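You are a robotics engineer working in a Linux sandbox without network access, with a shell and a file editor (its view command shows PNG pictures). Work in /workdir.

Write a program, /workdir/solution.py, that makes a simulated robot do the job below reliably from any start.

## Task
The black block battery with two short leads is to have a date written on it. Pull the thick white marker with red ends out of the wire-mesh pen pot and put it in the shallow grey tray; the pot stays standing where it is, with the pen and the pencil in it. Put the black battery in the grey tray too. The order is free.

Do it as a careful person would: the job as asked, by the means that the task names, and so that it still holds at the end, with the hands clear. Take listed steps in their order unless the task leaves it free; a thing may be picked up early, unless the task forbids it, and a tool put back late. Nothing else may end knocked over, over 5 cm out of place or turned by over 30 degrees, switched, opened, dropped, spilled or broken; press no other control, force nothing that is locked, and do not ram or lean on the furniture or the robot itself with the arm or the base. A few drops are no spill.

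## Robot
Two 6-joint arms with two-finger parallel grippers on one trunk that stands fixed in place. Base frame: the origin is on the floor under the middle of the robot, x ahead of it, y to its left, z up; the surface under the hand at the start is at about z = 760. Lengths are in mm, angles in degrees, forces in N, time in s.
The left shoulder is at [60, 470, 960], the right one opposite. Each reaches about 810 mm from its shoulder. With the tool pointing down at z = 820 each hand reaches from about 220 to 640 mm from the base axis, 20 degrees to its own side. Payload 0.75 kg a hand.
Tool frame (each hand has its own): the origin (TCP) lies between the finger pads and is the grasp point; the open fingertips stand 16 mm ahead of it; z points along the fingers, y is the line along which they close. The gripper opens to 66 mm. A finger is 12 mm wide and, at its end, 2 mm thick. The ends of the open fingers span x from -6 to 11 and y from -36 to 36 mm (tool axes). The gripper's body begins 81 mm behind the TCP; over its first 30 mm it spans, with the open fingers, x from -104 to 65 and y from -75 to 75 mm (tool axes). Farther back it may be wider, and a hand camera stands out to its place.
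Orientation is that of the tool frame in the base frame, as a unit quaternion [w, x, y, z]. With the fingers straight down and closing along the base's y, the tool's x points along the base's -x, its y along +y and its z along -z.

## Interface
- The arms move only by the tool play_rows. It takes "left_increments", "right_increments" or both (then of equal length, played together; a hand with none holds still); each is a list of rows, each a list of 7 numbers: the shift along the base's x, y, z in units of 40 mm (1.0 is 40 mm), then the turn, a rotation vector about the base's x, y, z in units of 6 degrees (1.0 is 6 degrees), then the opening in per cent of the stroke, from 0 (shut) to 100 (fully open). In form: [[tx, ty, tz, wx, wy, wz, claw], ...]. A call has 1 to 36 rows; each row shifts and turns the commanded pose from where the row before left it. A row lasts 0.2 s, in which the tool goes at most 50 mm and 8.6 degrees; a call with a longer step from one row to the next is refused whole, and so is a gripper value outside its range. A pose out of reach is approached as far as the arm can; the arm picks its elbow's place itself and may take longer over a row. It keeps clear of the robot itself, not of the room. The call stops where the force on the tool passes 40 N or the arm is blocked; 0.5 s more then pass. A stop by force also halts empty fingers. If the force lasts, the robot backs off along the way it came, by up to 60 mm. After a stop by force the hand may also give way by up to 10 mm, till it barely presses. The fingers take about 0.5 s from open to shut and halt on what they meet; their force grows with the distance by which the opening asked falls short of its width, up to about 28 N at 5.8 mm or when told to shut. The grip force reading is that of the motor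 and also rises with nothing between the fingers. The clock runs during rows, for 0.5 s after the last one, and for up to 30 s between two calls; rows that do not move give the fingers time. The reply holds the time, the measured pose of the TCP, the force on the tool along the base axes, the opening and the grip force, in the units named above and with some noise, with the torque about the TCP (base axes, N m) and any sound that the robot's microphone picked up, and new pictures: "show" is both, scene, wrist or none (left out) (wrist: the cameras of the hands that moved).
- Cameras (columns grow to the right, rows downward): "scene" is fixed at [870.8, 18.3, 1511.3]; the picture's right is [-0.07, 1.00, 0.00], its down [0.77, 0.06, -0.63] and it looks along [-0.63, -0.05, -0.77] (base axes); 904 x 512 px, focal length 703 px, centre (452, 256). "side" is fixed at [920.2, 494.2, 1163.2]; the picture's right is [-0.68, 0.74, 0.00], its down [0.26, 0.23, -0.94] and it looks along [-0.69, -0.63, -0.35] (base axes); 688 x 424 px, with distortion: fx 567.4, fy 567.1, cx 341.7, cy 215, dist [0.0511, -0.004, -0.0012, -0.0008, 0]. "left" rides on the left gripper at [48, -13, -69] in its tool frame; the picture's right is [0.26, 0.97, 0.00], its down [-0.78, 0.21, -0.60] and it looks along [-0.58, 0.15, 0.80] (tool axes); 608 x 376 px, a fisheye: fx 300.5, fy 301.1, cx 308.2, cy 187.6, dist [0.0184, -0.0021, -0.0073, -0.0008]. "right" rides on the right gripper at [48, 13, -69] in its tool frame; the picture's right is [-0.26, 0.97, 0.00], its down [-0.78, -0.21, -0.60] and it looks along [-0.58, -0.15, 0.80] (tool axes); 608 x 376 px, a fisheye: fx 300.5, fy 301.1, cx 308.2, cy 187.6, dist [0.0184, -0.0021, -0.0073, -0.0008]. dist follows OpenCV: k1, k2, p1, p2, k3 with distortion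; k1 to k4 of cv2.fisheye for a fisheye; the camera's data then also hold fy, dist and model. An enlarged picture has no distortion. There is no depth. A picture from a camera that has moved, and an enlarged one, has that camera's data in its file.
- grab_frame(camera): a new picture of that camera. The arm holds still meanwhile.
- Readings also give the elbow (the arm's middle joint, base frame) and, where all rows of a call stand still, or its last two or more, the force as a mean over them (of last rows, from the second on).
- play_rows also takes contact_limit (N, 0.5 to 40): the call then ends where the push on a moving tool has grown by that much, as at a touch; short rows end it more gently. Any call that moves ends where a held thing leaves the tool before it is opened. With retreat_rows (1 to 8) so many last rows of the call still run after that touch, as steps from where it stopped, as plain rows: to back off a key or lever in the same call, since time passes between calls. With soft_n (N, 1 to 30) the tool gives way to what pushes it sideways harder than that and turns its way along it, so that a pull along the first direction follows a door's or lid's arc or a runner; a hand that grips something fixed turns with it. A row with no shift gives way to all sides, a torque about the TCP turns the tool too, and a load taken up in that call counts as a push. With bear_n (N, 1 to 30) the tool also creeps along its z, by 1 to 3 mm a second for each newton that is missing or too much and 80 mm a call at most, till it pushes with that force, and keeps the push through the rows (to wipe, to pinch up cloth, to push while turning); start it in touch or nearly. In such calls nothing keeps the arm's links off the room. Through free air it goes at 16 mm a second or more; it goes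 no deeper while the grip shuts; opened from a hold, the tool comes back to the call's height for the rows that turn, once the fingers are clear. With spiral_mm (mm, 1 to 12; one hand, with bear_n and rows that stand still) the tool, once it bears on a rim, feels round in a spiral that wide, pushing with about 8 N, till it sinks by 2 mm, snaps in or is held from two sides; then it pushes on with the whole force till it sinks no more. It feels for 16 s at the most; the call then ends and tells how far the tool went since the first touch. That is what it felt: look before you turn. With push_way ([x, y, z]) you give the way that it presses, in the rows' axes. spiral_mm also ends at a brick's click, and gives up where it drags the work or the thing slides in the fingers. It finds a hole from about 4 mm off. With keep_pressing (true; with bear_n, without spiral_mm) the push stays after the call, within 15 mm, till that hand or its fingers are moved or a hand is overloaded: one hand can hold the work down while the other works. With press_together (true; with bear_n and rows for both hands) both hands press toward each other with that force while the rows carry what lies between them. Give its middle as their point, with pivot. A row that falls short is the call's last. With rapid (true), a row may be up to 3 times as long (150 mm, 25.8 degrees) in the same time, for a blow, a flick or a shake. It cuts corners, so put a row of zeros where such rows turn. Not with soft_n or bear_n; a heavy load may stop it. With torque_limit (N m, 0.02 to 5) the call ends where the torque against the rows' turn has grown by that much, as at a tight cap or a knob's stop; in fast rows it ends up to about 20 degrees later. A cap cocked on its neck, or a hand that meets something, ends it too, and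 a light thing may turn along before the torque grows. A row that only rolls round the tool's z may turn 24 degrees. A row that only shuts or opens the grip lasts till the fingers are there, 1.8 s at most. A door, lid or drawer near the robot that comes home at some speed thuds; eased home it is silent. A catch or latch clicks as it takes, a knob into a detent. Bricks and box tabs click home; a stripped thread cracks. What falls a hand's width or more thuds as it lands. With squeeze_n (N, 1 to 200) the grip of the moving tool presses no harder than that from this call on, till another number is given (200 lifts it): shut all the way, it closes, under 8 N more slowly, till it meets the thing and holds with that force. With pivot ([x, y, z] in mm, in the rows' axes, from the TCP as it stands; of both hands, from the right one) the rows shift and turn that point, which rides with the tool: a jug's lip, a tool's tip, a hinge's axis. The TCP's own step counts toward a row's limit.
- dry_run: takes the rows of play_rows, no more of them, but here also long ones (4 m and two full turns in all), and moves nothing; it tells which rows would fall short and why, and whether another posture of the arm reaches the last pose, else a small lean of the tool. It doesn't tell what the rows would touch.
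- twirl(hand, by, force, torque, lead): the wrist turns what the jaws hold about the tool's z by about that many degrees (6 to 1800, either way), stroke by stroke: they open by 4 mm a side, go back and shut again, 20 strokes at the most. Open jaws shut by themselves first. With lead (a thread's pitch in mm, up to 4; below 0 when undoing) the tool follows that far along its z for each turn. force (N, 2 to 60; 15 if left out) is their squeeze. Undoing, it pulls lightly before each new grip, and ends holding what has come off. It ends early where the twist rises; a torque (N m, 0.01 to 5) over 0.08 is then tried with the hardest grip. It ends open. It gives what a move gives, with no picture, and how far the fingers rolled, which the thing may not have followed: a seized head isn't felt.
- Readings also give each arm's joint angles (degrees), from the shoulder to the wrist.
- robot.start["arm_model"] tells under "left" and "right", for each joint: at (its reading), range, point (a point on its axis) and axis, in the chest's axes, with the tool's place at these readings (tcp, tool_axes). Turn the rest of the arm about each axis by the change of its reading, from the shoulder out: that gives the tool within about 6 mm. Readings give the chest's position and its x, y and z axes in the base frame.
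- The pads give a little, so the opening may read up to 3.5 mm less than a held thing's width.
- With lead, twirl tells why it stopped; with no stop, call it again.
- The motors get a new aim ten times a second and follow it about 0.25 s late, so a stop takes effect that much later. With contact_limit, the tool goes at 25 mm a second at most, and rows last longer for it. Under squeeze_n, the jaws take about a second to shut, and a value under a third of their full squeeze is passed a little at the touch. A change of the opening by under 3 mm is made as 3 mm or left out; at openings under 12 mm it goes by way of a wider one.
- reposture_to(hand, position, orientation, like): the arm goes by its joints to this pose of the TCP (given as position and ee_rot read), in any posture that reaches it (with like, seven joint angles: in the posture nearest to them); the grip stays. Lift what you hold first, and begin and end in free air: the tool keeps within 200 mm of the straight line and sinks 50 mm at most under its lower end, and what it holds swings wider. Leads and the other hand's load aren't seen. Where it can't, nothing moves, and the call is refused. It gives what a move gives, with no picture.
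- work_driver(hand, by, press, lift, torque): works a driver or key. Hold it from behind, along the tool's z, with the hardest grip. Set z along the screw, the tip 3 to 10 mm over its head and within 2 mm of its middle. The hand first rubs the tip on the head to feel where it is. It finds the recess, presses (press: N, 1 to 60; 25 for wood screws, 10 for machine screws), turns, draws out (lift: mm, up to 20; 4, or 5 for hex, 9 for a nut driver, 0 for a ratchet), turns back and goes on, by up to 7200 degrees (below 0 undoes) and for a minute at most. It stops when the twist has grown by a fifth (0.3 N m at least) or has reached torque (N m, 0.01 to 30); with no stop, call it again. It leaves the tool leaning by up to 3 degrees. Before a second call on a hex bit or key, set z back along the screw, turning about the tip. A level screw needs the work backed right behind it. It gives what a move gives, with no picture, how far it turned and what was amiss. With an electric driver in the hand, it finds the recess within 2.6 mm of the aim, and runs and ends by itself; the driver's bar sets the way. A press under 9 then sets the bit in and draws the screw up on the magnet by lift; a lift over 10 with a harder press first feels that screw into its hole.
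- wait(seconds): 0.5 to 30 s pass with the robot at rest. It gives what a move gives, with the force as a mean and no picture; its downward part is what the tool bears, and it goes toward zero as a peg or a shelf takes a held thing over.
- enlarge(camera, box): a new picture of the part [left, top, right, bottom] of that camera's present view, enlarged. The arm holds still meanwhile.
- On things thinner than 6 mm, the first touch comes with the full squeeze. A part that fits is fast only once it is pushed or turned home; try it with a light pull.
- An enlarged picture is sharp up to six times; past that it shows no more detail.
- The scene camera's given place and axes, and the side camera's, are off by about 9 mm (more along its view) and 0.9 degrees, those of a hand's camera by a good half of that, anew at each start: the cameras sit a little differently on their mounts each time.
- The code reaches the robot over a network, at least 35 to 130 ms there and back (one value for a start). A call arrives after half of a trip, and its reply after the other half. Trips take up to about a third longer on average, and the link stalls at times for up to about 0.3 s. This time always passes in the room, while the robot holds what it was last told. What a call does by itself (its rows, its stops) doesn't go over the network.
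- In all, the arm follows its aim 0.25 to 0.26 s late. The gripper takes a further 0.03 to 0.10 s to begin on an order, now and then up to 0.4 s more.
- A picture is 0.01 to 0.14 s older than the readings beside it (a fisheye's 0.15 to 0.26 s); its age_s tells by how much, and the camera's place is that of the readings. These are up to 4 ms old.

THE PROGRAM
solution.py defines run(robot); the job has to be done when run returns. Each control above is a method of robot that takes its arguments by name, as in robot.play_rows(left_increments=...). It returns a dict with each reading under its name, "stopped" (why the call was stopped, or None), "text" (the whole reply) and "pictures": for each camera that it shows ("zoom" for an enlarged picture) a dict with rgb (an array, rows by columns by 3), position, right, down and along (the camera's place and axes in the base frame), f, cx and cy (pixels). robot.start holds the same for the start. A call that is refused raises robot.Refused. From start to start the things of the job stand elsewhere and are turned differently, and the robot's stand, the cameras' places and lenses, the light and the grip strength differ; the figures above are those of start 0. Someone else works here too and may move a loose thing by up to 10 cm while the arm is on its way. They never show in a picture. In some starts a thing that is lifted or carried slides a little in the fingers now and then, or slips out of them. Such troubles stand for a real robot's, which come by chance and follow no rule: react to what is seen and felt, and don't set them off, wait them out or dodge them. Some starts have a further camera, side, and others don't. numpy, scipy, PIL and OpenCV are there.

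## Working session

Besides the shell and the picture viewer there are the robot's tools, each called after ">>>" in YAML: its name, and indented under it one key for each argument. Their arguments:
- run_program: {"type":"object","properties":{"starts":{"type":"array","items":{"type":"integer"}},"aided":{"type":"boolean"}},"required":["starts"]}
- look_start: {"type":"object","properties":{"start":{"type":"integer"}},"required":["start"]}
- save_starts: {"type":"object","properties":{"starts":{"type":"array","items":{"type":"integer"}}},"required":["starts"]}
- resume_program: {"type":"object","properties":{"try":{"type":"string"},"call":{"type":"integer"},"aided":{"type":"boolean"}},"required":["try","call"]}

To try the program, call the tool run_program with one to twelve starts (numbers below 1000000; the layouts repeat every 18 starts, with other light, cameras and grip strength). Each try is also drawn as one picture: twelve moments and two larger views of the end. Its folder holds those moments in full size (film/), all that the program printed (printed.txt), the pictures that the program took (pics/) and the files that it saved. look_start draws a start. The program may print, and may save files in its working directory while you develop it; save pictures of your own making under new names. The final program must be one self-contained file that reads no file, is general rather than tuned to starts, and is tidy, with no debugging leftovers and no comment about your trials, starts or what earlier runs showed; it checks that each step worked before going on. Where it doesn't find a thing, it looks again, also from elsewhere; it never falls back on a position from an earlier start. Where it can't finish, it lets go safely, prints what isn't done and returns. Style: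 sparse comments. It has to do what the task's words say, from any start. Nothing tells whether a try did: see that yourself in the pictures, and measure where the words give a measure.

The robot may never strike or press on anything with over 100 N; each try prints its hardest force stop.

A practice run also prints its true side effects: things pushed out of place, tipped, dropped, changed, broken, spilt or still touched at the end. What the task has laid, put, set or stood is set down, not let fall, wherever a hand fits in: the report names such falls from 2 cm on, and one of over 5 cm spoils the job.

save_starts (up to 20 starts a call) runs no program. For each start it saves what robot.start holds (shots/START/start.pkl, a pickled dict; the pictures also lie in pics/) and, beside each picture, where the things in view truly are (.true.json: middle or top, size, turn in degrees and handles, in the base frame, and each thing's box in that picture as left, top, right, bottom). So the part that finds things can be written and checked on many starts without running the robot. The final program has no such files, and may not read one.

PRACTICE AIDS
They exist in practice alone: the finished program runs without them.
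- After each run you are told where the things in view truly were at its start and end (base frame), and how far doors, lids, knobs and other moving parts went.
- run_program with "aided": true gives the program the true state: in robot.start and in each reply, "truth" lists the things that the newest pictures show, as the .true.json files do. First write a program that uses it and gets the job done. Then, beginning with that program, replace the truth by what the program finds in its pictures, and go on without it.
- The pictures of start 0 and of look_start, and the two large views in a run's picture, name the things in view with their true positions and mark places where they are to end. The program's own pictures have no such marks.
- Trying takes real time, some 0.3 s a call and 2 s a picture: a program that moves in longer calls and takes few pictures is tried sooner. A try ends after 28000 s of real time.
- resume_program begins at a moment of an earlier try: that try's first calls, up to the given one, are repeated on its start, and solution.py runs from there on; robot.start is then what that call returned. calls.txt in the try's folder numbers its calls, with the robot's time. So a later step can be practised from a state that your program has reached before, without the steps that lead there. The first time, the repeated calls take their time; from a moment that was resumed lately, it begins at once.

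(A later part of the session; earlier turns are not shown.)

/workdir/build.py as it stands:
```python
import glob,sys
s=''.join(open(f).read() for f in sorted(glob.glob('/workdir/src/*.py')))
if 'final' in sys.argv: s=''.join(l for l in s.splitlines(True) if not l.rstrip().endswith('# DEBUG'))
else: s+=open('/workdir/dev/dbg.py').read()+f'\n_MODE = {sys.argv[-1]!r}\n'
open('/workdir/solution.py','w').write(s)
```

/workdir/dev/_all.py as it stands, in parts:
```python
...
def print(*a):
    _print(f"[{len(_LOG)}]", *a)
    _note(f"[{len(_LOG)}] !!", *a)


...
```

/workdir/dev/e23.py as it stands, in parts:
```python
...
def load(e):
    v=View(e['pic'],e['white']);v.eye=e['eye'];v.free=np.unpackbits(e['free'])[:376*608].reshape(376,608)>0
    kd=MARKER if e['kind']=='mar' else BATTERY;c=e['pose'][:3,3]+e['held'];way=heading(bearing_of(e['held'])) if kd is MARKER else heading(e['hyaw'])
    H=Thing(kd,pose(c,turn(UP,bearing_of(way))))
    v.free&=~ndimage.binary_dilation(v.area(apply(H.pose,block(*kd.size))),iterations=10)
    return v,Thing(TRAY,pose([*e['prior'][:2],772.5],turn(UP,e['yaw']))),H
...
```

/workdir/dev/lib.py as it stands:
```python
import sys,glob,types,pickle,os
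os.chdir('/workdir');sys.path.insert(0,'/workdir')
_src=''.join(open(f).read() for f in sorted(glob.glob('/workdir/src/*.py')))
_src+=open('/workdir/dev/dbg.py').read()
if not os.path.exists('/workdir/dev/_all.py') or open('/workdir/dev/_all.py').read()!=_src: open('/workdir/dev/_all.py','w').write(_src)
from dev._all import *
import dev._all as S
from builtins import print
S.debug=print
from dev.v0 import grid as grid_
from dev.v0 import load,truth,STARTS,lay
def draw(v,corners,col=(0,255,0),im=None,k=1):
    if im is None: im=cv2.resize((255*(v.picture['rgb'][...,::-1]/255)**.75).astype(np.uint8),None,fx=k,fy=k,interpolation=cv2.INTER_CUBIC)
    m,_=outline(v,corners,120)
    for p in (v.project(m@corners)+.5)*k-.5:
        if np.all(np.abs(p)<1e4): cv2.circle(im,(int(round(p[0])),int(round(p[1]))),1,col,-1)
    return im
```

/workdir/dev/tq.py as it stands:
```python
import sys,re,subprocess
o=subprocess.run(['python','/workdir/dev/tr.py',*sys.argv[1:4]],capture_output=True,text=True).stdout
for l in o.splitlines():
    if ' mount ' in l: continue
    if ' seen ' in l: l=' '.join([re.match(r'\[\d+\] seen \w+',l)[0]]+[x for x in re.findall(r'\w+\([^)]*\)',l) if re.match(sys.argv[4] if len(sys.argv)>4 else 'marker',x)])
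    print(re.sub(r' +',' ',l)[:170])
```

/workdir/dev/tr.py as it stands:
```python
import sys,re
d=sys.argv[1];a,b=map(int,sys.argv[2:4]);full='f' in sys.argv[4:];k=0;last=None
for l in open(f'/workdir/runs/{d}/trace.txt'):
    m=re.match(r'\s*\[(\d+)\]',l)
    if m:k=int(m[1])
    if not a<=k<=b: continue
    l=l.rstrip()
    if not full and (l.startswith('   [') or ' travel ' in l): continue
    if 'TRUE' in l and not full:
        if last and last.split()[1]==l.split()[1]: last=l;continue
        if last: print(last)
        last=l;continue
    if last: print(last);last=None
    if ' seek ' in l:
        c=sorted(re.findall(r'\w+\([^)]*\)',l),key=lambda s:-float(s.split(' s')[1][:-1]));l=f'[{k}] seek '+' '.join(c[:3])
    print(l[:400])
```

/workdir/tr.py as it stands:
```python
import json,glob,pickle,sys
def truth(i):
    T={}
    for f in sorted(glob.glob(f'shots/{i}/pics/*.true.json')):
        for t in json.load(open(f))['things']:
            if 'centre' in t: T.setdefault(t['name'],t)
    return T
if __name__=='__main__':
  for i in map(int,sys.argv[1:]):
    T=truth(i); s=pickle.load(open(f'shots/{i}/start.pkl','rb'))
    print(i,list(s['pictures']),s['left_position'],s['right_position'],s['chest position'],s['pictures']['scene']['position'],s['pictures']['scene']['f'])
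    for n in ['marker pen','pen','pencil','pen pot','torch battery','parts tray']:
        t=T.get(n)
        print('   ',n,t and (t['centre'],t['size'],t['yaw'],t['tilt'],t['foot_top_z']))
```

View /workdir/v/sh.png

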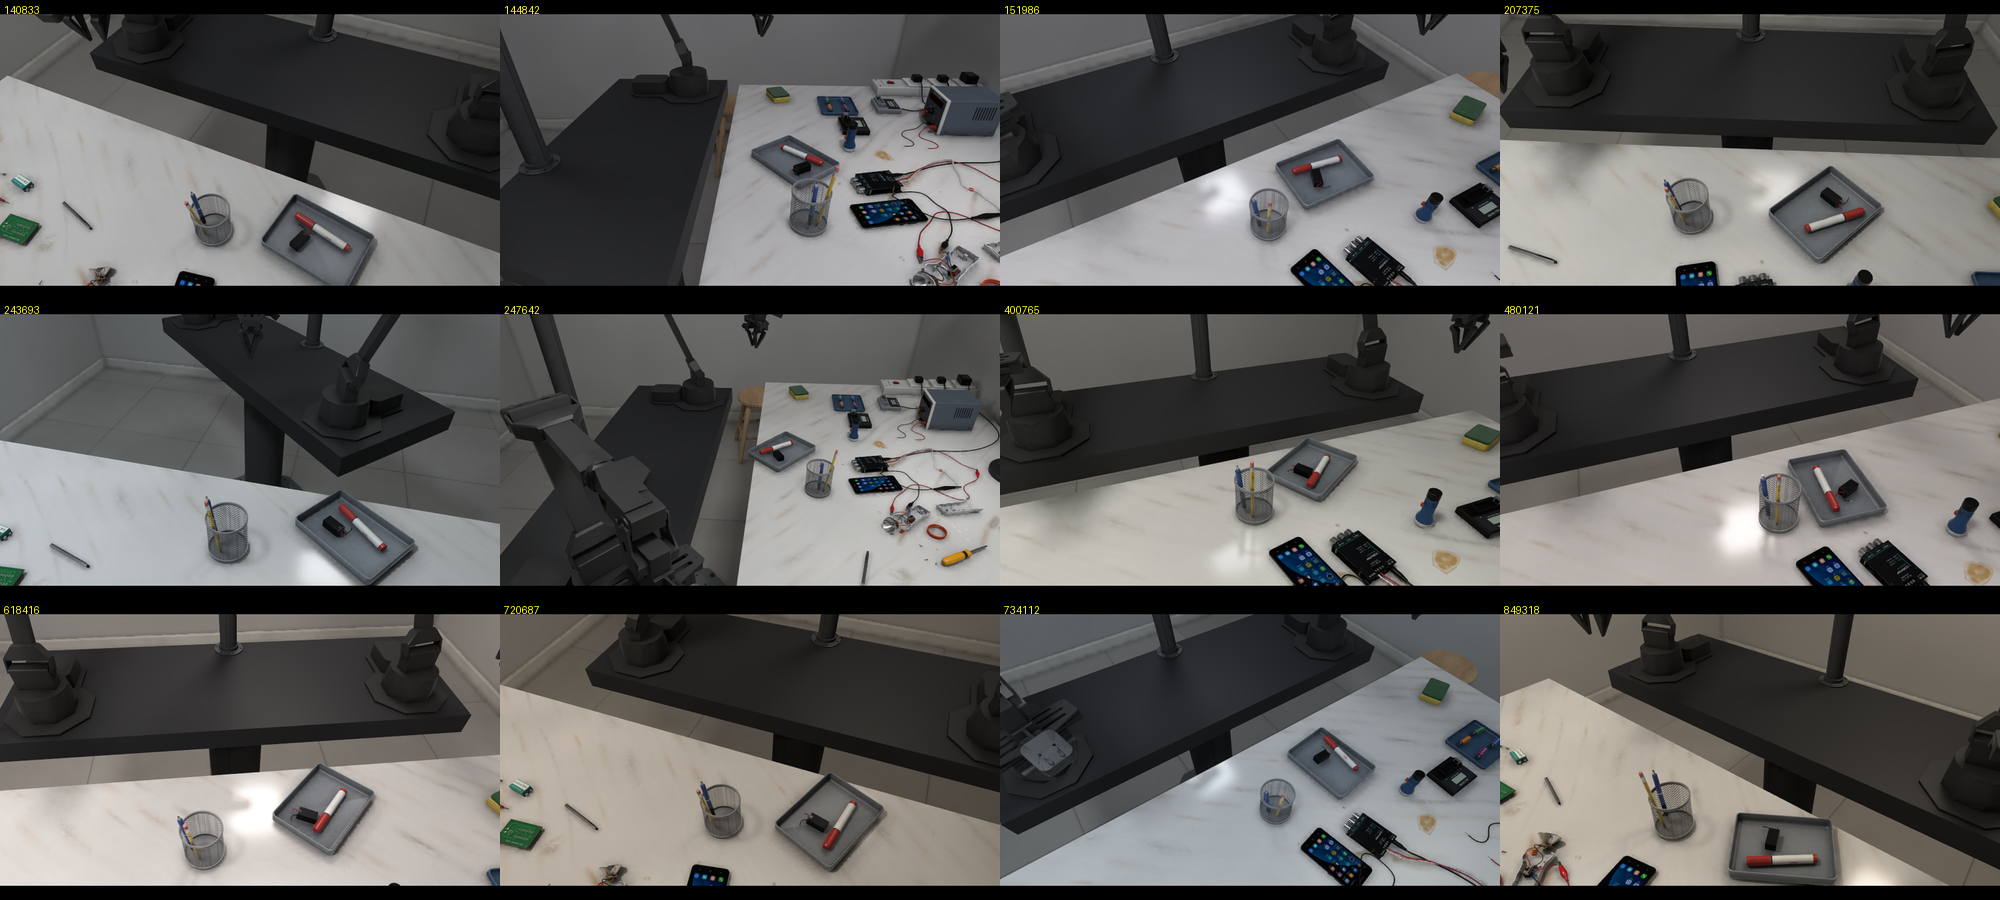

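View /workdir/runs/035_start207375/film.png

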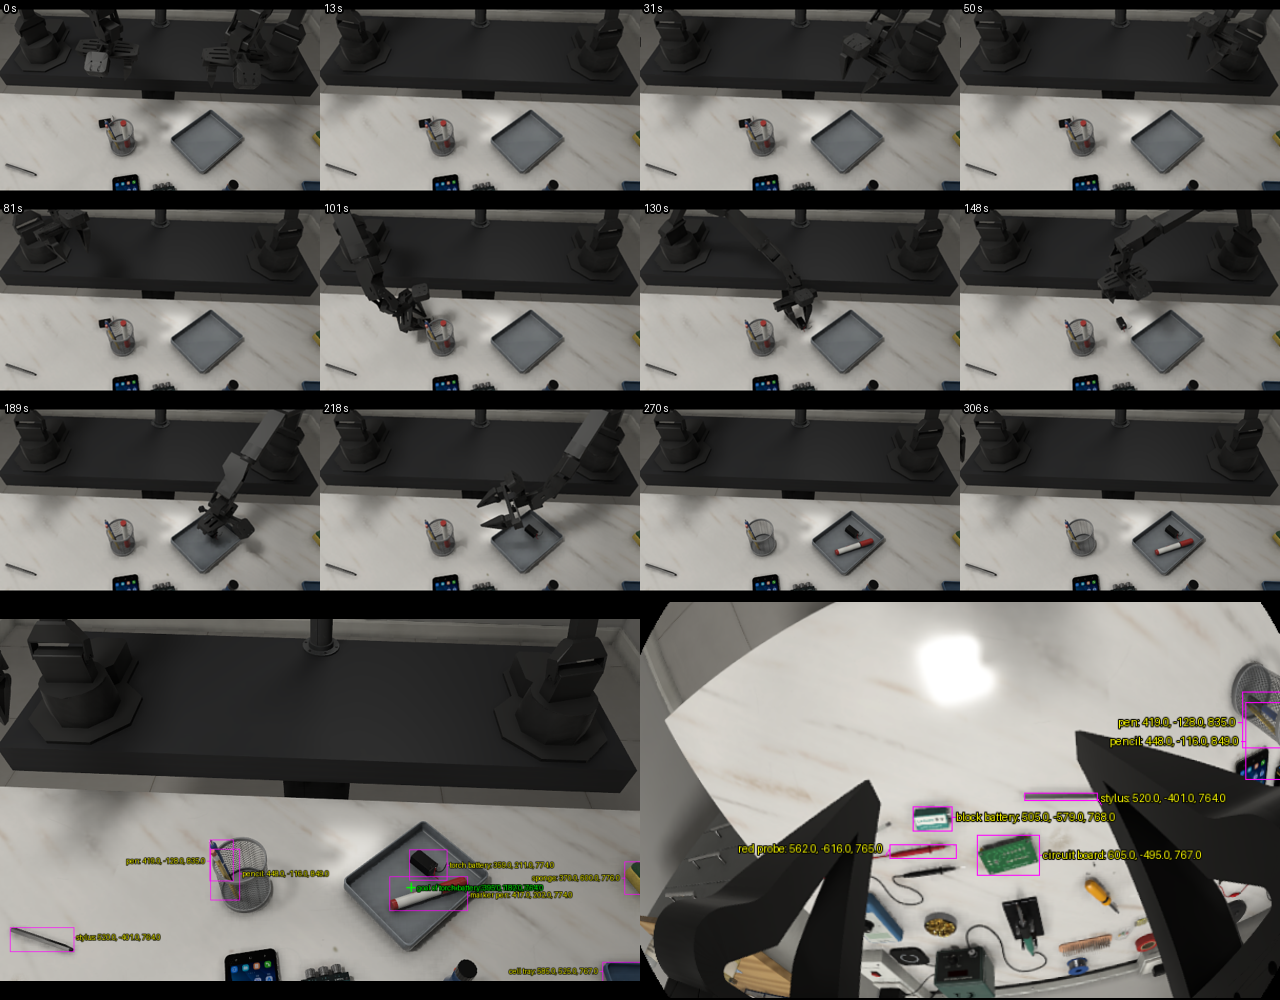

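```bash
cd /workdir && head -c 700 runs/035_start151986/calls.txt; echo; wc runs/035_start151986/calls.txt; ls runs/035_start151986/pics | grep png | tr '\n' ' '; echo; ls runs/035_start207375/pics | grep png | tr '\n' ' '; cat dev/sh.py
```

```text
1 3.2 s play_rows
2 7.7 s play_rows
3 7.8 s grab_frame
4 8.1 s enlarge
5 9.4 s enlarge
6 15.4 s play_rows
7 16.2 s play_rows
8 20.9 s play_rows
9 22.0 s play_rows
10 22.8 s play_rows
11 25.3 s play_rows
12 26.1 s play_rows
13 29.7 s play_rows
14 33.3 s play_rows
15 34.7 s play_rows
16 36.1 s play_rows
17 37.3 s play_rows
18 41.7 s play_rows
19 42.9 s play_rows
20 43.9 s play_rows
21 44.9 s play_rows
22 46.3 s play_rows
23 49.9 s play_rows
24 53.5 s play_rows
25 54.5 s play_rows
26 55.9 s play_rows
27 58.1 s play_rows
28 62.6 s play_rows
29 62.7 s grab_frame
30 63.0 s enlarge
31 65.0 s enlarge
32 74.5 s play_rows
33 75.2 s play_rows
34 80.5 s play_rows
35 81.5 s play_rows
36 82.6 s play_rows

 114  456 2335 runs/035_start151986/calls.txt
000_left.png 000_right.png 000_scene.png 000_side.png 004_scene.png 005_zoom.png 006_zoom.png 009_right.png 013_right.png 015_right.png 026_right.png 038_scene.png 039_zoom.png 040_zoom.png 043_left.png 050_left.png 053_left.png 063_left.png 065_left.png 080_scene.png 081_zoom.png 082_zoom.png 085_left.png 089_left.png 091_left.png 105_left.png 109_left.png 111_left.png 119_left.png 121_left.png 123_left.png 136_scene.png 137_zoom.png 138_zoom.png 139_zoom.png 
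000_left.png 000_right.png 000_scene.png 000_side.png 004_scene.png 005_zoom.png 006_zoom.png 007_zoom.png 009_zoom.png 010_side.png 011_zoom.png 012_zoom.png 015_scene.png 016_zoom.png 017_zoom.png 019_zoom.png 020_zoom.png 021_side.png 022_zoom.png 025_left.png 028_left.png 031_left.png 034_left.png 038_right.png 041_right.png 044_right.png 047_right.png 050_right.png 054_right.png 057_right.png 068_right.png 080_scene.png 081_zoom.png 082_zoom.png 085_left.png 091_left.png 094_left.png 104_left.png 106_left.png 118_scene.png 119_zoom.png 120_zoom.png 121_zoom.png 122_zoom.png 125_left.png 128_left.png 130_left.png 143_left.png 145_left.png 156_scene.png 157_zoom.png 158_zoom.png 159_zoom.png 160_zoom.png 161_zoom.png 162_side.png 164_left.png 166_left.png 169_left.png 171_left.png 174_right.png from rl import *
d=sys.argv[1];L=runlog(d);ims=[]
for k in map(int,sys.argv[3:]):
    p=pic(d,L,k);im=p['rgb'][...,::-1];s=min(376/im.shape[0],608/im.shape[1]);im=cv2.resize(im,None,fx=s,fy=s,interpolation=cv2.INTER_AREA);o=np.zeros((376,608,3),np.uint8);o[:im.shape[0],:im.shape[1]]=im[:376,:608];o=np.uint8(255*(o/255)**.8);cv2.putText(o,str(k),(5,20),0,.7,(0,255,0),2);ims.append(o)
n=int(sys.argv[2])
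while len(ims)%n: ims.append(ims[0]*0)
cv2.imwrite('v/sh.png',np.vstack([np.hstack(ims[i:i+n]) for i in range(0,len(ims),n)]))
```

```bash
cd /workdir && python - <<'EOF'
from PIL import Image
import json
d='runs/035_start151986/pics/'
o=Image.new('RGB',(1824,752))
for k,n in enumerate((105,109,111,119,121,123)):
    o.paste(Image.open(f'{d}{n}_left.png').convert('RGB'),(608*(k%3),376*(k//3)))
    print(n,json.load(open(f'{d}{n}_left.json'))['position'])
o.save('v/sh.png')
EOF
sed -n 82,114p runs/035_start151986/calls.txt | tr '\n' ';'
```

```text
105 [386.6, 324.2, 931.3]
109 [386.4, 385.0, 938.4]
111 [367.2, 424.2, 940.9]
119 [383.7, 366.9, 929.2]
121 [347.3, 326.9, 948.2]
123 [307.2, 327.2, 945.7]
82 176.6 s play_rows;83 177.5 s play_rows;84 178.3 s play_rows;85 180.6 s play_rows;86 181.6 s play_rows;87 182.4 s play_rows;88 184.6 s play_rows;89 185.4 s play_rows;90 188.4 s play_rows;91 189.4 s play_rows;92 190.6 s play_rows;93 194.2 s play_rows;94 195.5 s play_rows;95 196.9 s play_rows;96 197.7 s play_rows;97 200.0 s play_rows;98 200.8 s play_rows;99 202.8 s play_rows;100 203.6 s play_rows;101 206.8 s play_rows;102 207.8 s play_rows;103 208.9 s play_rows;104 212.5 s play_rows;105 216.1 s play_rows;106 219.7 s play_rows;107 220.7 s play_rows;108 222.1 s play_rows;109 224.3 s play_rows;110 229.3 s play_rows;111 229.4 s grab_frame;112 229.7 s enlarge;113 230.9 s enlarge;114 231.7 s enlarge;
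```

View /workdir/v/sh.png

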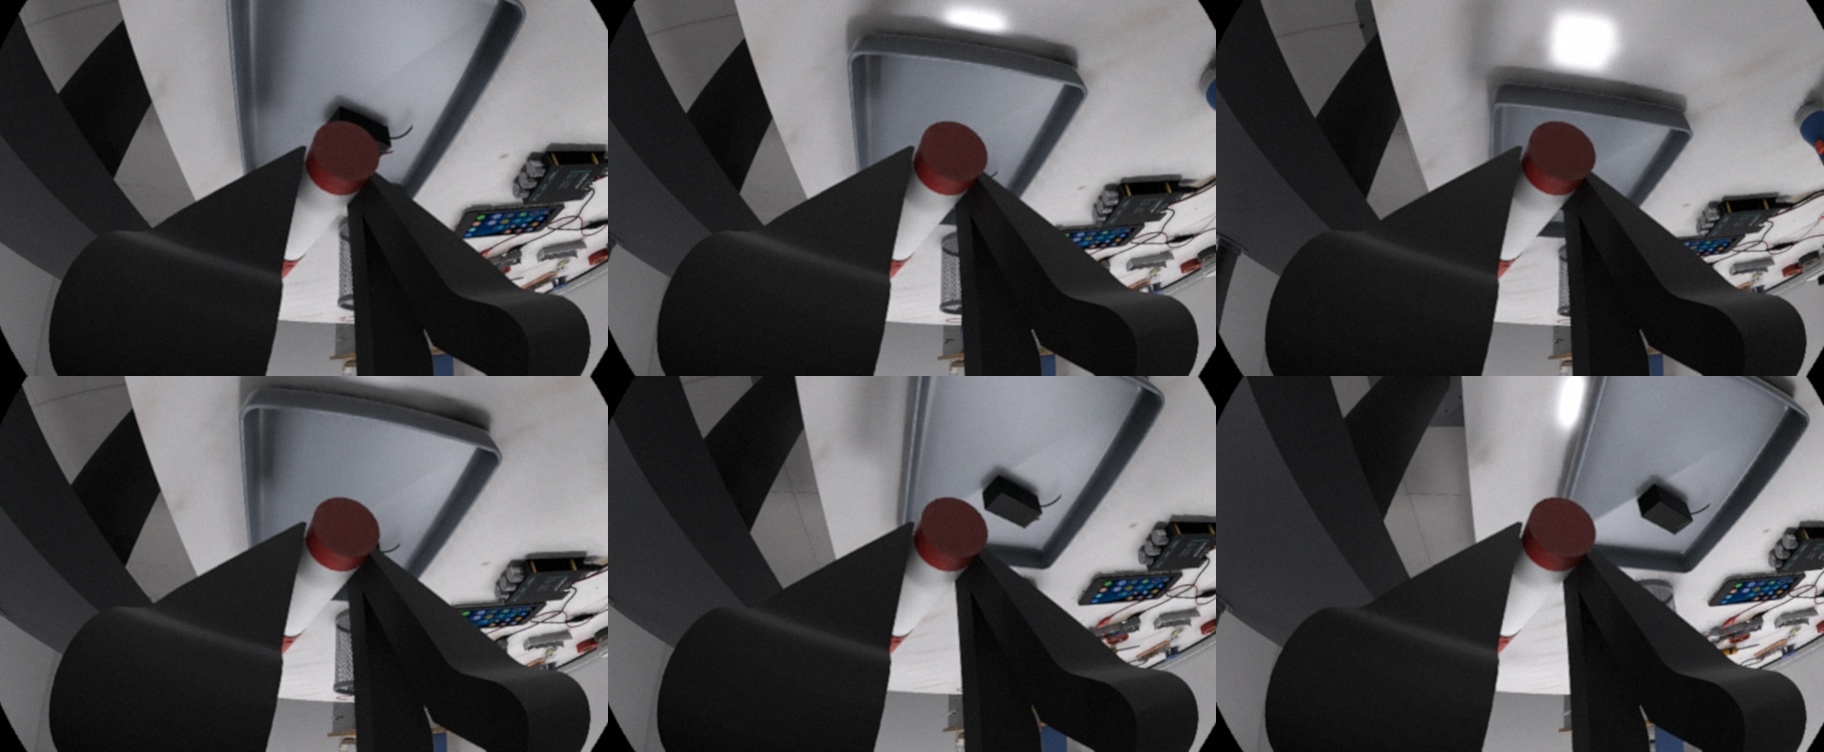

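```bash
cd /workdir && python build.py
```

```text
(no output)
```

>>> run_program:
  starts: [151986,734112]
  aided: true

```text
start 151986: the program ran to its end; ended at 152 s after 75 calls; force stops 0; side effects: none; picture: runs/036_start151986/film.png
truly, at the start (base frame, mm): marker pen middle [472.0, 16.0, 831.0], turned 17.0 degrees; parts tray top [411.0, 194.0, 764.0], turned -92.0 degrees; torch battery middle [477.0, -130.0, 770.0], turned -4.0 degrees; torch tail cap middle [620.0, 320.0, 844.0], turned -90.0 degrees; pen middle [469.0, -28.0, 835.0], turned 92.0 degrees; parts tray middle [411.0, 194.0, 772.0], turned -92.0 degrees; pocket torch switch middle [605.0, 320.0, 802.0], slid to -0.0 (shut 0.0, open 6.0); pencil middle [498.0, -16.0, 849.0], turned 151.0 degrees; pen pot middle [470.0, 0.0, 809.0], turned -90.0 degrees; pocket torch middle [620.0, 320.0, 798.0], turned -90.0 degrees; treble knob middle [599.0, 152.0, 771.0], turned to 50.0 degrees (shut -135.0, open 135.0); bass knob middle [604.0, 133.0, 771.0], turned to -0.0 degrees (shut -135.0, open 135.0); volume knob middle [608.0, 114.0, 771.0], turned to 70.0 degrees (shut 0.0, open 270.0); amplifier middle [657.0, 145.0, 770.0], turned 102.0 degrees; amplifier power plug middle [713.0, 181.0, 770.0], turned 102.0 degrees; cell tester middle [660.0, 455.0, 776.0], turned -90.0 degrees
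truly, at the end (base frame, mm): marker pen middle [421.0, 196.0, 774.0], turned 72.0 degrees; parts tray top [410.0, 195.0, 764.0], turned -92.0 degrees; torch battery middle [376.0, 249.0, 774.0], turned 95.0 degrees; sponge middle [420.0, 700.0, 776.0]; block battery middle [555.0, -479.0, 768.0], turned 82.0 degrees; stylus middle [570.0, -301.0, 764.0], turned 75.0 degrees; red probe middle [612.0, -516.0, 765.0], turned 90.0 degrees; rechargeable cell middle [605.0, 592.0, 771.0], turned -91.0 degrees
truly, parts that move: pocket torch switch slides from 0 (shut) to 6 (open) mm: -0 at the start, -0 to -0 on the way, -0 at the end; treble knob turns from -135 (shut) to 135 (open) degrees: 50 at the start, 50 to 50 on the way, 50 at the end; bass knob turns from -135 (shut) to 135 (open) degrees: -0 at the start, -0 to -0 on the way, -0 at the end; volume knob turns from 0 (shut) to 270 (open) degrees: 70 at the start, 70 to 70 on the way, 70 at the end; cell tester sliding contact slides from 0 (shut) to 12 (open) mm: 0 at the start, 0 to 0 on the way, 0 at the end; red clip jaw turns from 0 (shut) to 14 (open) degrees: -0 at the start, -0 to -0 on the way, -0 at the end
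[10] Trying again: the battery is not before the fingers
[75] Both lie in the tray.

start 734112: the program ran to its end; ended at 223 s after 111 calls; force stops 0; side effects: none; picture: runs/036_start734112/film.png
truly, at the start (base frame, mm): marker pen middle [472.0, -34.0, 831.0], turned 17.0 degrees; parts tray top [439.0, 168.0, 764.0], turned 7.0 degrees; torch battery middle [502.0, -193.0, 770.0], turned -14.0 degrees; pen middle [469.0, -78.0, 835.0], turned 92.0 degrees; pencil middle [498.0, -66.0, 849.0], turned 151.0 degrees; parts tray middle [439.0, 168.0, 772.0], turned 7.0 degrees; pen pot middle [470.0, -50.0, 809.0], turned -90.0 degrees; torch tail cap middle [620.0, 270.0, 844.0], turned -90.0 degrees; treble knob middle [599.0, 102.0, 771.0], turned to 50.0 degrees (shut -135.0, open 135.0); pocket torch switch middle [605.0, 270.0, 802.0], slid to -0.0 (shut 0.0, open 6.0); bass knob middle [604.0, 83.0, 771.0], turned to -0.0 degrees (shut -135.0, open 135.0); volume knob middle [608.0, 64.0, 771.0], turned to 70.0 degrees (shut 0.0, open 270.0); pocket torch middle [620.0, 270.0, 798.0], turned -90.0 degrees; amplifier middle [657.0, 95.0, 770.0], turned 102.0 degrees; stylus middle [570.0, -351.0, 764.0], turned 75.0 degrees; torch reflector middle [661.0, -207.0, 777.0], turned -58.0 degrees
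truly, at the end (base frame, mm): marker pen middle [432.0, 188.0, 774.0], turned 173.0 degrees; parts tray top [437.0, 169.0, 764.0], turned 7.0 degrees; torch battery middle [421.0, 149.0, 774.0], turned -79.0 degrees; sponge middle [420.0, 650.0, 776.0]; stylus middle [570.0, -351.0, 764.0], turned 75.0 degrees; block battery middle [555.0, -529.0, 768.0], turned 82.0 degrees; rechargeable cell middle [605.0, 542.0, 771.0], turned -91.0 degrees; rechargeable cell middle [605.0, 610.0, 771.0], turned -95.0 degrees; pen middle [469.0, -78.0, 835.0], turned 92.0 degrees; cell tester sliding contact middle [640.0, 445.0, 790.0], slid to 0.0 (shut 0.0, open 12.0); pencil middle [498.0, -66.0, 849.0], turned 151.0 degrees; cell tray middle [635.0, 575.0, 767.0], turned -90.0 degrees; rechargeable cell middle [661.0, 542.0, 771.0], turned -83.0 degrees
truly, parts that move: treble knob turns from -135 (shut) to 135 (open) degrees: 50 at the start, 50 to 50 on the way, 50 at the end; pocket torch switch slides from 0 (shut) to 6 (open) mm: -0 at the start, -0 to -0 on the way, -0 at the end; bass knob turns from -135 (shut) to 135 (open) degrees: -0 at the start, -0 to -0 on the way, -0 at the end; volume knob turns from 0 (shut) to 270 (open) degrees: 70 at the start, 70 to 70 on the way, 70 at the end; cell tester sliding contact slides from 0 (shut) to 12 (open) mm: 0 at the start, 0 to 0 on the way, 0 at the end; red clip jaw turns from 0 (shut) to 14 (open) degrees: -0 at the start, -0 to -0 on the way, -0 at the end
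[12] Trying again: the battery is not before the fingers
[111] Both lie in the tray.
```

```bash
cd /workdir && grep grab runs/035_start151986/calls.txt; grep grab runs/035_start734112/calls.txt; for s in 151986 734112; do grep " tray \|aligned\|goal\|above" runs/036_start$s/trace.txt | cut -c1-150; done; OMP_NUM_THREADS=1 python dev/e20b.py 036
```

```text
3 7.8 s grab_frame
29 62.7 s grab_frame
63 131.1 s grab_frame
111 229.4 s grab_frame
3 7.8 s grab_frame
31 65.7 s grab_frame
63 129.6 s grab_frame
98 202.0 s grab_frame
      TRUE parts tray [411. 194. 772.] yaw -92.0 tilt 0
[17] plan left cost 38 51 tray [417. -54. 786.] z [ 0.52 -0.14 -0.84] y [0.46 0.88 0.14]
[19] plan left cost 37 49 tray [402. -55. 786.] z [ 0.53 -0.11 -0.84] y [0.41 0.9  0.14]
[32] tray tray(411,201,776 yaw91 el0 s1.00) [-3.2 -1.8  3.8] [0.2 1.  2. ] 55.0
[32] aligned tray(411,200,772 yaw89 el-0 s0.90) [-3.8 -2.6  4.3]
[32] goal [391. 234. 787.] [388. 242. 774.] z [-0.23  0.49 -0.84] 26.0
[36] above 0.0
[43] plan left cost 27 44 tray [490.  32. 881.] z [ 0.32 -0.88 -0.34] y [-0.94 -0.34 -0.  ]
[45] plan left cost 28 42 tray [480.  28. 880.] z [ 0.32 -0.88 -0.34] y [-0.94 -0.34  0.  ]
[61] tray tray(406,203,763 yaw91 el-1 s1.00) [-15.3  -0.2  -9. ] [-0.6 -0.7  1.7] 0.0
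[61] aligned tray(405,205,772 yaw89 el-0 s0.89) [-16.5   1.6  -8.7]
[63] tray tray(409,195,773 yaw90 el-0 s0.99) [  3.6 -10.1   0.9] [-0.4  1.7  1.5] 55.0
[63] aligned tray(411,198,772 yaw89 el-0 s0.89) [ 5.7 -7.1 -1.9]
[63] goal [411. 153. 786.] [423. 198. 776.] z [ 0.07  0.27 -0.96] 42.0
[67] above -0.7
      TRUE parts tray [439. 168. 772.] yaw 7.0 tilt 0
[38] goal [352.   8. 780.] [349.   7. 770.] z [ 0.34  0.22 -0.91] 45.0
[42] above 0.1
[49] plan left cost 4 20 tray [370.  19. 780.] z [ 0.12  0.07 -0.99] y [-0.53  0.85  0.  ]
[51] plan left cost 2 18 tray [351.  12. 780.] z [ 0.12  0.08 -0.99] y [-0.55  0.84  0.  ]
[65] tray tray(442,171,772 yaw7 el-1 s1.00) [-5.4 -3.5 -0.1] [0.6 1.4 0.9] 44.0
[65] aligned tray(443,170,772 yaw6 el-0 s0.96) [-4.1 -4.4  0.3]
[65] goal [416. 155. 782.] [416. 155. 774.] z [ 0.03 -0.14 -0.99] 65.0
[70] above 1.3
[77] plan left cost 31 69 tray [493. -20. 885.] z [ 0.17 -0.97 -0.17] y [0.98 0.17 0.  ]
[79] plan left cost 34 70 tray [481. -36. 888.] z [ 0.17 -0.97 -0.17] y [0.98 0.17 0.  ]
[95] tray tray(438,170,770 yaw7 el-0 s0.97) [-11.2  -5.2  -2.7] [0.6 0.2 0.2] 8.0
[95] aligned tray(438,169,772 yaw6 el-0 s0.95) [-11.   -6.   -2.4]
[98] tray tray(438,171,770 yaw7 el-0 s0.92) [-0.3  1.4 -2.1] [1.8 0.3 0.8] 55.0
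[98] aligned tray(439,166,772 yaw6 el-0 s0.95) [ 0.6 -3.2 -2.6]
[98] goal [488. 183. 787.] [436. 190. 775.] z [-0.24  0.03 -0.97] 26.0
[103] above -0.7
      TRUE parts tray [437. 169. 772.] yaw 7.0 tilt 0
036_151986 l tor k 32 s 0.9 plan [42. 24.] look [ 9. 10.] arm [0. 0.] end [11. 11.] dyaw -1 above 0.0  looks 1 wall 55.0
036_151986 l mar k 63 s 0.89 plan [  0. -12.] look [ 0. -3.] arm [0. 1.] end [1. 0.] dyaw -1 above -0.7  looks 2 wall 55.0
036_734112 l tor k 65 s 0.96 plan [-28. -12.] look [13. -7.] arm [-0. -1.] end [11. -5.] dyaw 1 above 1.3  looks 1 wall 44.0
036_734112 l mar k 98 s 0.95 plan [-0. 24.] look [-3. -4.] arm [ 4. -1.] end [-7. -4.] dyaw 1 above -0.7  looks 2 wall 55.0
```

>>> resume_program:
  try: "035_start151986"
  call: 62
  aided: true

```text
start 151986: the program crashed; ended at 131 s after 0 calls; force stops 0; side effects: none; picture: runs/037_start151986/film.png
truly, at the start (base frame, mm): marker pen middle [472.0, 16.0, 831.0], turned 17.0 degrees; parts tray top [411.0, 194.0, 764.0], turned -92.0 degrees; torch battery middle [477.0, -130.0, 770.0], turned -4.0 degrees; torch tail cap middle [620.0, 320.0, 844.0], turned -90.0 degrees; pen middle [469.0, -28.0, 835.0], turned 92.0 degrees; parts tray middle [411.0, 194.0, 772.0], turned -92.0 degrees; pocket torch switch middle [605.0, 320.0, 802.0], slid to -0.0 (shut 0.0, open 6.0); pencil middle [498.0, -16.0, 849.0], turned 151.0 degrees; pen pot middle [470.0, 0.0, 809.0], turned -90.0 degrees; pocket torch middle [620.0, 320.0, 798.0], turned -90.0 degrees; treble knob middle [599.0, 152.0, 771.0], turned to 50.0 degrees (shut -135.0, open 135.0); bass knob middle [604.0, 133.0, 771.0], turned to -0.0 degrees (shut -135.0, open 135.0); volume knob middle [608.0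, 114.0, 771.0], turned to 70.0 degrees (shut 0.0, open 270.0); amplifier middle [657.0, 145.0, 770.0], turned 102.0 degrees; amplifier power plug middle [713.0, 181.0, 770.0], turned 102.0 degrees; cell tester middle [660.0, 455.0, 776.0], turned -90.0 degrees
truly, at the end (base frame, mm): marker pen middle [472.0, 16.0, 831.0], turned 17.0 degrees; parts tray top [411.0, 194.0, 764.0], turned -92.0 degrees; torch battery middle [430.0, 174.0, 774.0], turned -23.0 degrees; sponge middle [420.0, 700.0, 776.0]; block battery middle [555.0, -479.0, 768.0], turned 82.0 degrees; stylus middle [570.0, -301.0, 764.0], turned 75.0 degrees; rechargeable cell middle [605.0, 592.0, 771.0], turned -91.0 degrees; cell tester sliding contact middle [640.0, 495.0, 790.0], slid to 0.0 (shut 0.0, open 12.0); rechargeable cell middle [605.0, 660.0, 771.0], turned -95.0 degrees; torch tail cap middle [620.0, 320.0, 844.0], turned -90.0 degrees; pocket torch switch middle [605.0, 320.0, 802.0], slid to -0.0 (shut 0.0, open 6.0); cell tray middle [635.0, 625.0, 767.0], turned -90.0 degrees
truly, parts that move: pocket torch switch slides from 0 (shut) to 6 (open) mm: -0 at the start, -0 to -0 on the way, -0 at the end; treble knob turns from -135 (shut) to 135 (open) degrees: 50 at the start, 50 to 50 on the way, 50 at the end; bass knob turns from -135 (shut) to 135 (open) degrees: -0 at the start, -0 to -0 on the way, -0 at the end; volume knob turns from 0 (shut) to 270 (open) degrees: 70 at the start, 70 to 70 on the way, 70 at the end; cell tester sliding contact slides from 0 (shut) to 12 (open) mm: 0 at the start, 0 to 0 on the way, 0 at the end; red clip jaw turns from 0 (shut) to 14 (open) degrees: -0 at the start, -0 to -0 on the way, -0 at the end
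Traceback (most recent call last):
  File "solution.py", line 1435, in run
    robot = watched(robot)  # DEBUG
  File "solution.py", line 1484, in __init__
    self._keep("start", {}, robot.start)
    ~~~~~~~~~~^^^^^^^^^^^^^^^^^^^^^^^^^^
  File "solution.py", line 1494, in _keep
    _STATE.setdefault("seed", int(r["pictures"]["scene"]["position"][0] * 10) if name == "start" else 0)
                                  ~~~~~~~~~~~~~^^^^^^^^^
KeyError: 'scene'
```

>>> resume_program:
  try: "035_start151986"
  call: 63
  aided: true

```text
start 151986: the program ran to its end; ended at 343 s after 106 calls; force stops 0; side effects: none; picture: runs/038_start151986/film.png
truly, at the start (base frame, mm): marker pen middle [472.0, 16.0, 831.0], turned 17.0 degrees; parts tray top [411.0, 194.0, 764.0], turned -92.0 degrees; torch battery middle [477.0, -130.0, 770.0], turned -4.0 degrees; torch tail cap middle [620.0, 320.0, 844.0], turned -90.0 degrees; pen middle [469.0, -28.0, 835.0], turned 92.0 degrees; parts tray middle [411.0, 194.0, 772.0], turned -92.0 degrees; pocket torch switch middle [605.0, 320.0, 802.0], slid to -0.0 (shut 0.0, open 6.0); pencil middle [498.0, -16.0, 849.0], turned 151.0 degrees; pen pot middle [470.0, 0.0, 809.0], turned -90.0 degrees; pocket torch middle [620.0, 320.0, 798.0], turned -90.0 degrees; treble knob middle [599.0, 152.0, 771.0], turned to 50.0 degrees (shut -135.0, open 135.0); bass knob middle [604.0, 133.0, 771.0], turned to -0.0 degrees (shut -135.0, open 135.0); volume knob middle [608.0, 114.0, 771.0], turned to 70.0 degrees (shut 0.0, open 270.0); amplifier middle [657.0, 145.0, 770.0], turned 102.0 degrees; amplifier power plug middle [713.0, 181.0, 770.0], turned 102.0 degrees; cell tester middle [660.0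, 455.0, 776.0], turned -90.0 degrees
truly, at the end (base frame, mm): marker pen middle [361.0, 225.0, 774.0], turned -102.0 degrees; parts tray top [412.0, 212.0, 764.0], turned -90.0 degrees; torch battery middle [431.0, 192.0, 774.0], turned -12.0 degrees; sponge middle [420.0, 700.0, 776.0]; block battery middle [555.0, -479.0, 768.0], turned 82.0 degrees; glass fuse middle [556.0, -560.0, 763.0], turned -75.0 degrees; red probe middle [612.0, -516.0, 765.0], turned 90.0 degrees; rechargeable cell middle [605.0, 592.0, 771.0], turned -91.0 degrees; red probe lead middle [607.0, -698.0, 766.0]; stylus middle [570.0, -301.0, 764.0], turned 75.0 degrees; cell tester sliding contact middle [640.0, 495.0, 790.0], slid to 0.0 (shut 0.0, open 12.0); black probe middle [662.0, -516.0, 766.0], turned 90.0 degrees; cell tray middle [635.0, 625.0, 767.0], turned -90.0 degrees
truly, parts that move: pocket torch switch slides from 0 (shut) to 6 (open) mm: -0 at the start, -0 to -0 on the way, -0 at the end; treble knob turns from -135 (shut) to 135 (open) degrees: 50 at the start, 50 to 50 on the way, 50 at the end; bass knob turns from -135 (shut) to 135 (open) degrees: -0 at the start, -0 to -0 on the way, -0 at the end; volume knob turns from 0 (shut) to 270 (open) degrees: 70 at the start, 70 to 70 on the way, 70 at the end; cell tester sliding contact slides from 0 (shut) to 12 (open) mm: 0 at the start, 0 to 0 on the way, 0 at the end; red clip jaw turns from 0 (shut) to 14 (open) degrees: -0 at the start, -0 to -0 on the way, -0 at the end
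[58] Trying again: the marker did not come to rest where it should
[106] Both lie in the tray.
```

```bash
cd /workdir && python dev/tq.py 038_start151986 0 106 'tray|batt|marker' | grep -v "track\|miss\|travel\|seek\|width" | cut -c1-165 | head -90
```

```text
 TRUE marker pen [472. 16. 831.] yaw 17.0 tilt 90
 TRUE torch battery [430. 174. 774.] yaw -23.0 tilt 0
[4] seen scene marker(492,26,832 yaw-97 el90 s0.93) tray(430,206,772 yaw89 el-0 s0.91) battery(435,182,770 yaw159 el-0 s0.90)
[4] plan left cost 4 21 tray [436. 182. 780.] z [ 0.13 -0.05 -0.99] y [0.36 0.93 0. ]
 TRUE parts tray [411. 194. 772.] yaw -92.0 tilt 0
 TRUE pen pot [470. 0. 809.] yaw -90.0 tilt 0
[6] plan left cost 4 20 tray [419. 172. 780.] z [ 0.13 -0.04 -0.99] y [0.32 0.95 0. ]
 TRUE torch battery [432. 172. 774.] yaw -23.0 tilt 0
 TRUE parts tray [413. 192. 772.] yaw -92.0 tilt 0
[13] touch 1.8 rise -1.4
 TRUE parts tray [418. 204. 772.] yaw -92.0 tilt 0
 TRUE torch battery [425. 181. 795.] yaw -22.0 tilt 3
 TRUE parts tray [415. 207. 772.] yaw -92.0 tilt 0
 TRUE torch battery [440. 171. 830.] yaw -14.0 tilt 1
[18] tray tray(412,212,767 yaw91 el-1 s1.00) [-4.7 13.1 -5.4] [-0.6 1. 2.3] 66.0
[18] aligned tray(415,213,772 yaw89 el-0 s0.91) [-2. 14.3 -5.3]
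[18] goal [426. 185. 782.] [426. 185. 774.] z [ 0.14 -0.03 -0.99] 60.0
 TRUE torch battery [437. 185. 774.] yaw -14.0 tilt 0
[24] above 1.1
 TRUE torch battery [434. 188. 774.] yaw -14.0 tilt 1
 TRUE parts tray [414. 209. 772.] yaw -92.0 tilt 0
[31] seen scene marker(492,26,832 yaw-100 el90 s0.93) tray(433,222,772 yaw89 el-0 s0.86) battery(439,196,770 yaw168 el-0 s1.15)
[31] plan left cost 26 69 tray [489. 32. 881.] z [ 0.31 -0.84 -0.44] y [-0.94 -0.34 -0. ]
[33] plan left cost 26 66 tray [477. 24. 880.] z [ 0.31 -0.84 -0.44] y [-0.94 -0.34 0. ]
 TRUE marker pen [475. 17. 832.] yaw 29.0 tilt 91
 TRUE marker pen [381. 218. 874.] yaw -100.0 tilt 91
[49] held 0.7 [1.6 0.8 2.7] [-1.2 2.4 -0.8]
[49] tray tray(412,210,765 yaw91 el-1 s0.96) [-10.7 -7. -7.9] [-0.7 0.3 1.7] 0.0
[49] aligned tray(412,210,772 yaw89 el-0 s0.86) [-10.5 -6.7 -7.9]
 TRUE marker pen [380. 278. 882.] yaw -100.0 tilt 92
[51] held 0.69 [-0.5 0.2 0.6] [-0.4 -0.1 -0.7]
[51] tray tray(415,260,773 yaw90 el-2 s0.63) [ 2.2 49.9 0.5] [-1.8 0.4 1.5] 8.0
[51] aligned tray(415,263,772 yaw89 el-0 s0.86) [ 2.5 52.5 0.2]
 TRUE marker pen [381. 319. 881.] yaw -100.0 tilt 92
[53] held 0.7 [0.3 1. 0.7] [-0.8 0.4 -1. ]
[53] tray tray(417,306,772 yaw90 el-3 s0.45) [ 1.9 42.8 -1. ] [-2.7 -0.3 1.4] 0.0
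[53] goal [385. 312. 787.] [379. 263. 776.] z [-0.07 -0.41 -0.91] 56.0
 TRUE marker pen [376. 261. 792.] yaw -100.0 tilt 91
[57] above 19.1
 TRUE marker pen [371. 265. 816.] yaw -99.0 tilt 93
[58] !! Trying again: the marker did not come to rest where it should
 TRUE marker pen [378. 262. 866.] yaw -99.0 tilt 90
[60] held 0.73 [-0.5 0.7 -0.9] [-0.6 -0.4 -0.6]
[60] tray tray(414,264,773 yaw91 el-2 s0.80) [-0.5 1.5 0.3] [-1.5 0.6 1.9] 0.0
[60] aligned tray(416,266,772 yaw89 el-0 s0.86) [0.7 3. 0.7]
 TRUE marker pen [364. 320. 888.] yaw -99.0 tilt 89
[62] held 0.72 [ 0.3 0.6 -0.3] [-0.6 0. -0.7]
[62] tray tray(417,284,772 yaw91 el-2 s0.44) [ 1.2 18.5 -0.2] [-1.8 0.1 1.9] 50.0
[62] goal [386. 315. 792.] [380. 266. 779.] z [-0.06 -0.36 -0.93] 57.0
 TRUE marker pen [381. 262. 789.] yaw -99.0 tilt 90
[67] above 12.9
 TRUE marker pen [375. 264. 789.] yaw -100.0 tilt 92
 TRUE torch battery [431. 191. 774.] yaw -13.0 tilt 0
 TRUE parts tray [411. 212. 772.] yaw -91.0 tilt 0
 TRUE marker pen [375. 265. 786.] yaw -100.0 tilt 92
[75] seen scene tray(431,224,772 yaw90 el-0 s0.84) battery(437,198,770 yaw169 el-0 s1.20) marker(394,274,787 yaw80 el13 s1.26)
[75] plan left cost 19 59 tray [397. 291. 801.] z [ 0. 0. -1.] y [-0.98 0.17 0. ]
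[77] plan left cost 36 66 tray [374. 284. 800.] z [-0.27 0.04 -0.96] y [-0.95 0.12 0.28]
[86] touch -2.6 rise -6.1
 TRUE marker pen [375. 263. 787.] yaw -104.0 tilt 67
 TRUE marker pen [376. 229. 887.] yaw -103.0 tilt 65
[91] held 0.59 [ 1.5 -0.2 -4.5] [-0.1 -2.3 0.5]
[91] tray tray(405,217,771 yaw91 el-1 s0.99) [-7. -0.2 -1.1] [-0.8 0.2 1.7] 0.0
[91] aligned tray(405,218,772 yaw90 el-0 s0.84) [-7. 0.5 -1.2]
 TRUE marker pen [319. 128. 904.] yaw -103.0 tilt 64
[93] held 0.61 [ 0.1 -0.3 -0.2] [-0.1 -0.2 0.7]
[93] tray tray(402,220,768 yaw92 el4 s0.89) [-2.6 2.2 -4.7] [3.7 0.5 1.8] 66.0
[93] aligned tray(406,208,772 yaw90 el-0 s0.84) [ 1.1 -9.4 -9.4]
[93] goal [372. 240. 779.] [370. 223. 784.] z [-0.3 -0.17 -0.94] 75.0
 TRUE marker pen [368. 222. 787.] yaw -103.0 tilt 65
[98] above 12.0
 TRUE marker pen [364. 224. 788.] yaw -103.0 tilt 67
 TRUE torch battery [429. 193. 774.] yaw -12.0 tilt 0
 TRUE parts tray [408. 213. 772.] yaw -90.0 tilt 0
 TRUE marker pen [367. 224. 774.] yaw -103.0 tilt 70
 TRUE torch battery [433. 191. 774.] yaw -13.0 tilt 0
 TRUE parts tray [415. 211. 772.] yaw -91.0 tilt 0
 TRUE marker pen [361. 225. 774.] yaw -102.0 tilt 54
 TRUE torch battery [431. 192. 774.] yaw -12.0 tilt 0
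 TRUE parts tray [412. 212. 772.] yaw -90.0 tilt 0
[106] seen scene tray(431,224,772 yaw90 el-0 s0.93) battery(437,199,770 yaw170 el-0 s1.24) marker(379,236,773 yaw79 el0 s1.09)
[106] !! Both lie in the tray.
```

```bash
cd /workdir && cat dev/rl.py | head -50; ls dev | tr '\n' ' '; grep -l tray_below dev/*.py
```

```text
from lib import *
import json,glob
def runlog(d):
    L=[];f=open(f'/workdir/runs/{d}/log.pkl','rb')
    while True:
        try: L.append(pickle.load(f))
        except EOFError: return L
def pic(d,L,k,c=None):
    P=L[k][2]['pictures'];c=c or list(P)[0];p=dict(P[c]);n=sum(c in l[2]['pictures'] for l in L[:k]);p['rgb']=cv2.imread(sorted(glob.glob(f'/workdir/runs/{d}/pics/*_{c}.png'))[n])[...,::-1].copy();return p
def overlay(v,things,w=600):
    im=np.uint8(255*np.clip(v.picture['rgb']/v.white.mean()*.8,0,1)**.8)[...,::-1].copy();im[~v.free]//=2;im[~v.free,0]+=60
    k=w/im.shape[1];im=cv2.resize(im,None,fx=k,fy=k,interpolation=cv2.INTER_AREA)
    for t,col in zip(things,[(0,255,0),(0,0,255),(255,0,0),(0,255,255)]*5):
      for part in t.kind.parts or ([red_end(apply(inv(t.pose),v.eye[None])[0],*e) for e in (CAP,PLUG)] if t.kind is MARKER else []):
        c=apply(t.pose,part);m,_=outline(v,c,50)
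        for p in (v.project(m@c)+.5)*k-.5:
            if np.abs(p).max()<1e4: cv2.circle(im,(int(round(p[0])),int(round(p[1]))),1,col,-1)
    return im
import re
class FakeRobot:
    Refused=RuntimeError
    def __init__(s,d):
        s.d=d;s.L=runlog(d);s.start=s.reply(0)
    def reply(s,k):
        r=dict(s.L[k][2]);r['pictures']={c:pic(s.d,s.L,k,c) for c in r['pictures']};return r
    def play_rows(s,**a): return s.reply(s.k)
def looks(d,side=None):
    """replays the hand pictures of a run: yields call, arm, view"""
    R=FakeRobot(d);arms={s:Arm(R,s) for s in('left','right')};S.trace=lambda *a:0;dbg=S.debug
    for k,l in enumerate(R.L):
        if l[0]=='play_rows' and l[2]['pictures']:
            c=list(l[2]['pictures'])[0]
            if side and c!=side: continue
            R.k=k;S.debug=lambda *a:0;v=arms[c].look();S.debug=dbg;yield k,arms[c],v
def true_at(L,k,name):
    out=None
    for l in L[:k+1]:
        t=l[2].get('truth') or []
        for x in (t.get('things',[]) if isinstance(t,dict) else t):
            if x['name']==name and 'centre' in x: out=x
    return out
def cache(pat='*'):
    for f in sorted(glob.glob(f'/workdir/dev/hc/{pat}.pkl')):
        for e in pickle.load(open(f,'rb')):
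            v=View(e['picture'],e['white'],e['shift']);v.free=np.unpackbits(e['free'])[:v.free.size].reshape(v.free.shape)>0
            yield e,v
R_now.npy R_z12.npy R_z12t1.npy R_z12t5.npy _all.py dbg.py e1.pkl e1.py e10.py e11.py e12.py e13.py e14.py e15.py e16.py e17.py e18.py e19.py e20.py e20b.py e21.py e22.py e23.py e24.py e25.py e26.py e27.py e28.py e29.py e30.py e31.py e32.py e33.py e5.py e6.py e7.py e7_0.pkl e7_1.pkl e8.py e9.py e_.py ed.py f1.py f2.py fc fin.py hc k1.py l_.txt lib.py m1.py m2.py m3.py mf.py mk.py mz.py o1.txt o2.txt p1.py p2.py pl.py pl2.py pots.pkl probe_lib.py prof.py rl.py s1.py sh.py sm.sh t1.py t10.py t11.py t2.py t3.py t4.py t5.py t6.py t7.py t8.py t9.py t_.py tp.py tq.py tr.py trays.pkl v0.py dev/_all.py
dev/e30.py
dev/e31.py
```

```bash
cd /workdir && cat dev/e30.py dev/e31.py; ls dev/hc | wc -l; ls dev/hc | head -3; grep -l "hc/" dev/*.py
```

```text
# lookouts that the recorded looks would lead to
from e23 import *
from pl import Fake
import time
S.debug=lambda *a:0
for e in D:
    if norm(e['end'][:2])>100: continue
    v,T,H=load(e);arm=Arm(Fake(int(e['id'][4:])%18),e['side']);arm.pose=e['pose'];arm.held=replace(H,pose=inv(arm.pose)@H.pose);arm.width=20
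    t0=time.time();s=tray_below(v,T);t1=time.time()-t0;w=third_wall(v,s.pose)
    al=T.moved((H.pose-T.pose@inv(s.pose)@H.pose)[:3,3]);th=Things({TRAY:al.moved((772.5-al.centre[2])*UP)})
    row=[e['id'],e['k'],e['kind'],'s',round(s.score,2),'turn',round(norm(turn_between(T.pose,s.pose))),'w',w.round(),'moved',(al.centre-T.centre).round(),'err',errs(e,al,H,0).round(),f'{t1:.1f}s']
    if w<=35:
        g=lookout(arm,v,th,arm.pose[2,3]+15);row+=['->',(g-arm.pose)[:2,3].round(),third_wall(v,arm.pose@inv(g)@s.pose).round(),'sl',round(arm.slack(g))]
    print(*row)
from e23 import *
ims=[]
for a in sys.argv[1:]:
    i,k=a.split(':');e=[e for e in D if e['id']==i and e['k']==int(k)][0]
    v,T,H=load(e);s=tray_below(v,T)
    im=overlay(v,[s],500);cv2.putText(im,f'{a} {s.score:.2f}',(5,300),0,.6,(0,255,0),2);ims.append(im)
while len(ims)%3: ims.append(ims[0]*0)
cv2.imwrite('v/sh.png',np.vstack([np.hstack(ims[i:i+3]) for i in range(0,len(ims),3)]))
62
010_start0.pkl
011_start1.pkl
011_start2.pkl
dev/e10.py
dev/e14.py
dev/mk.py
dev/rl.py
```

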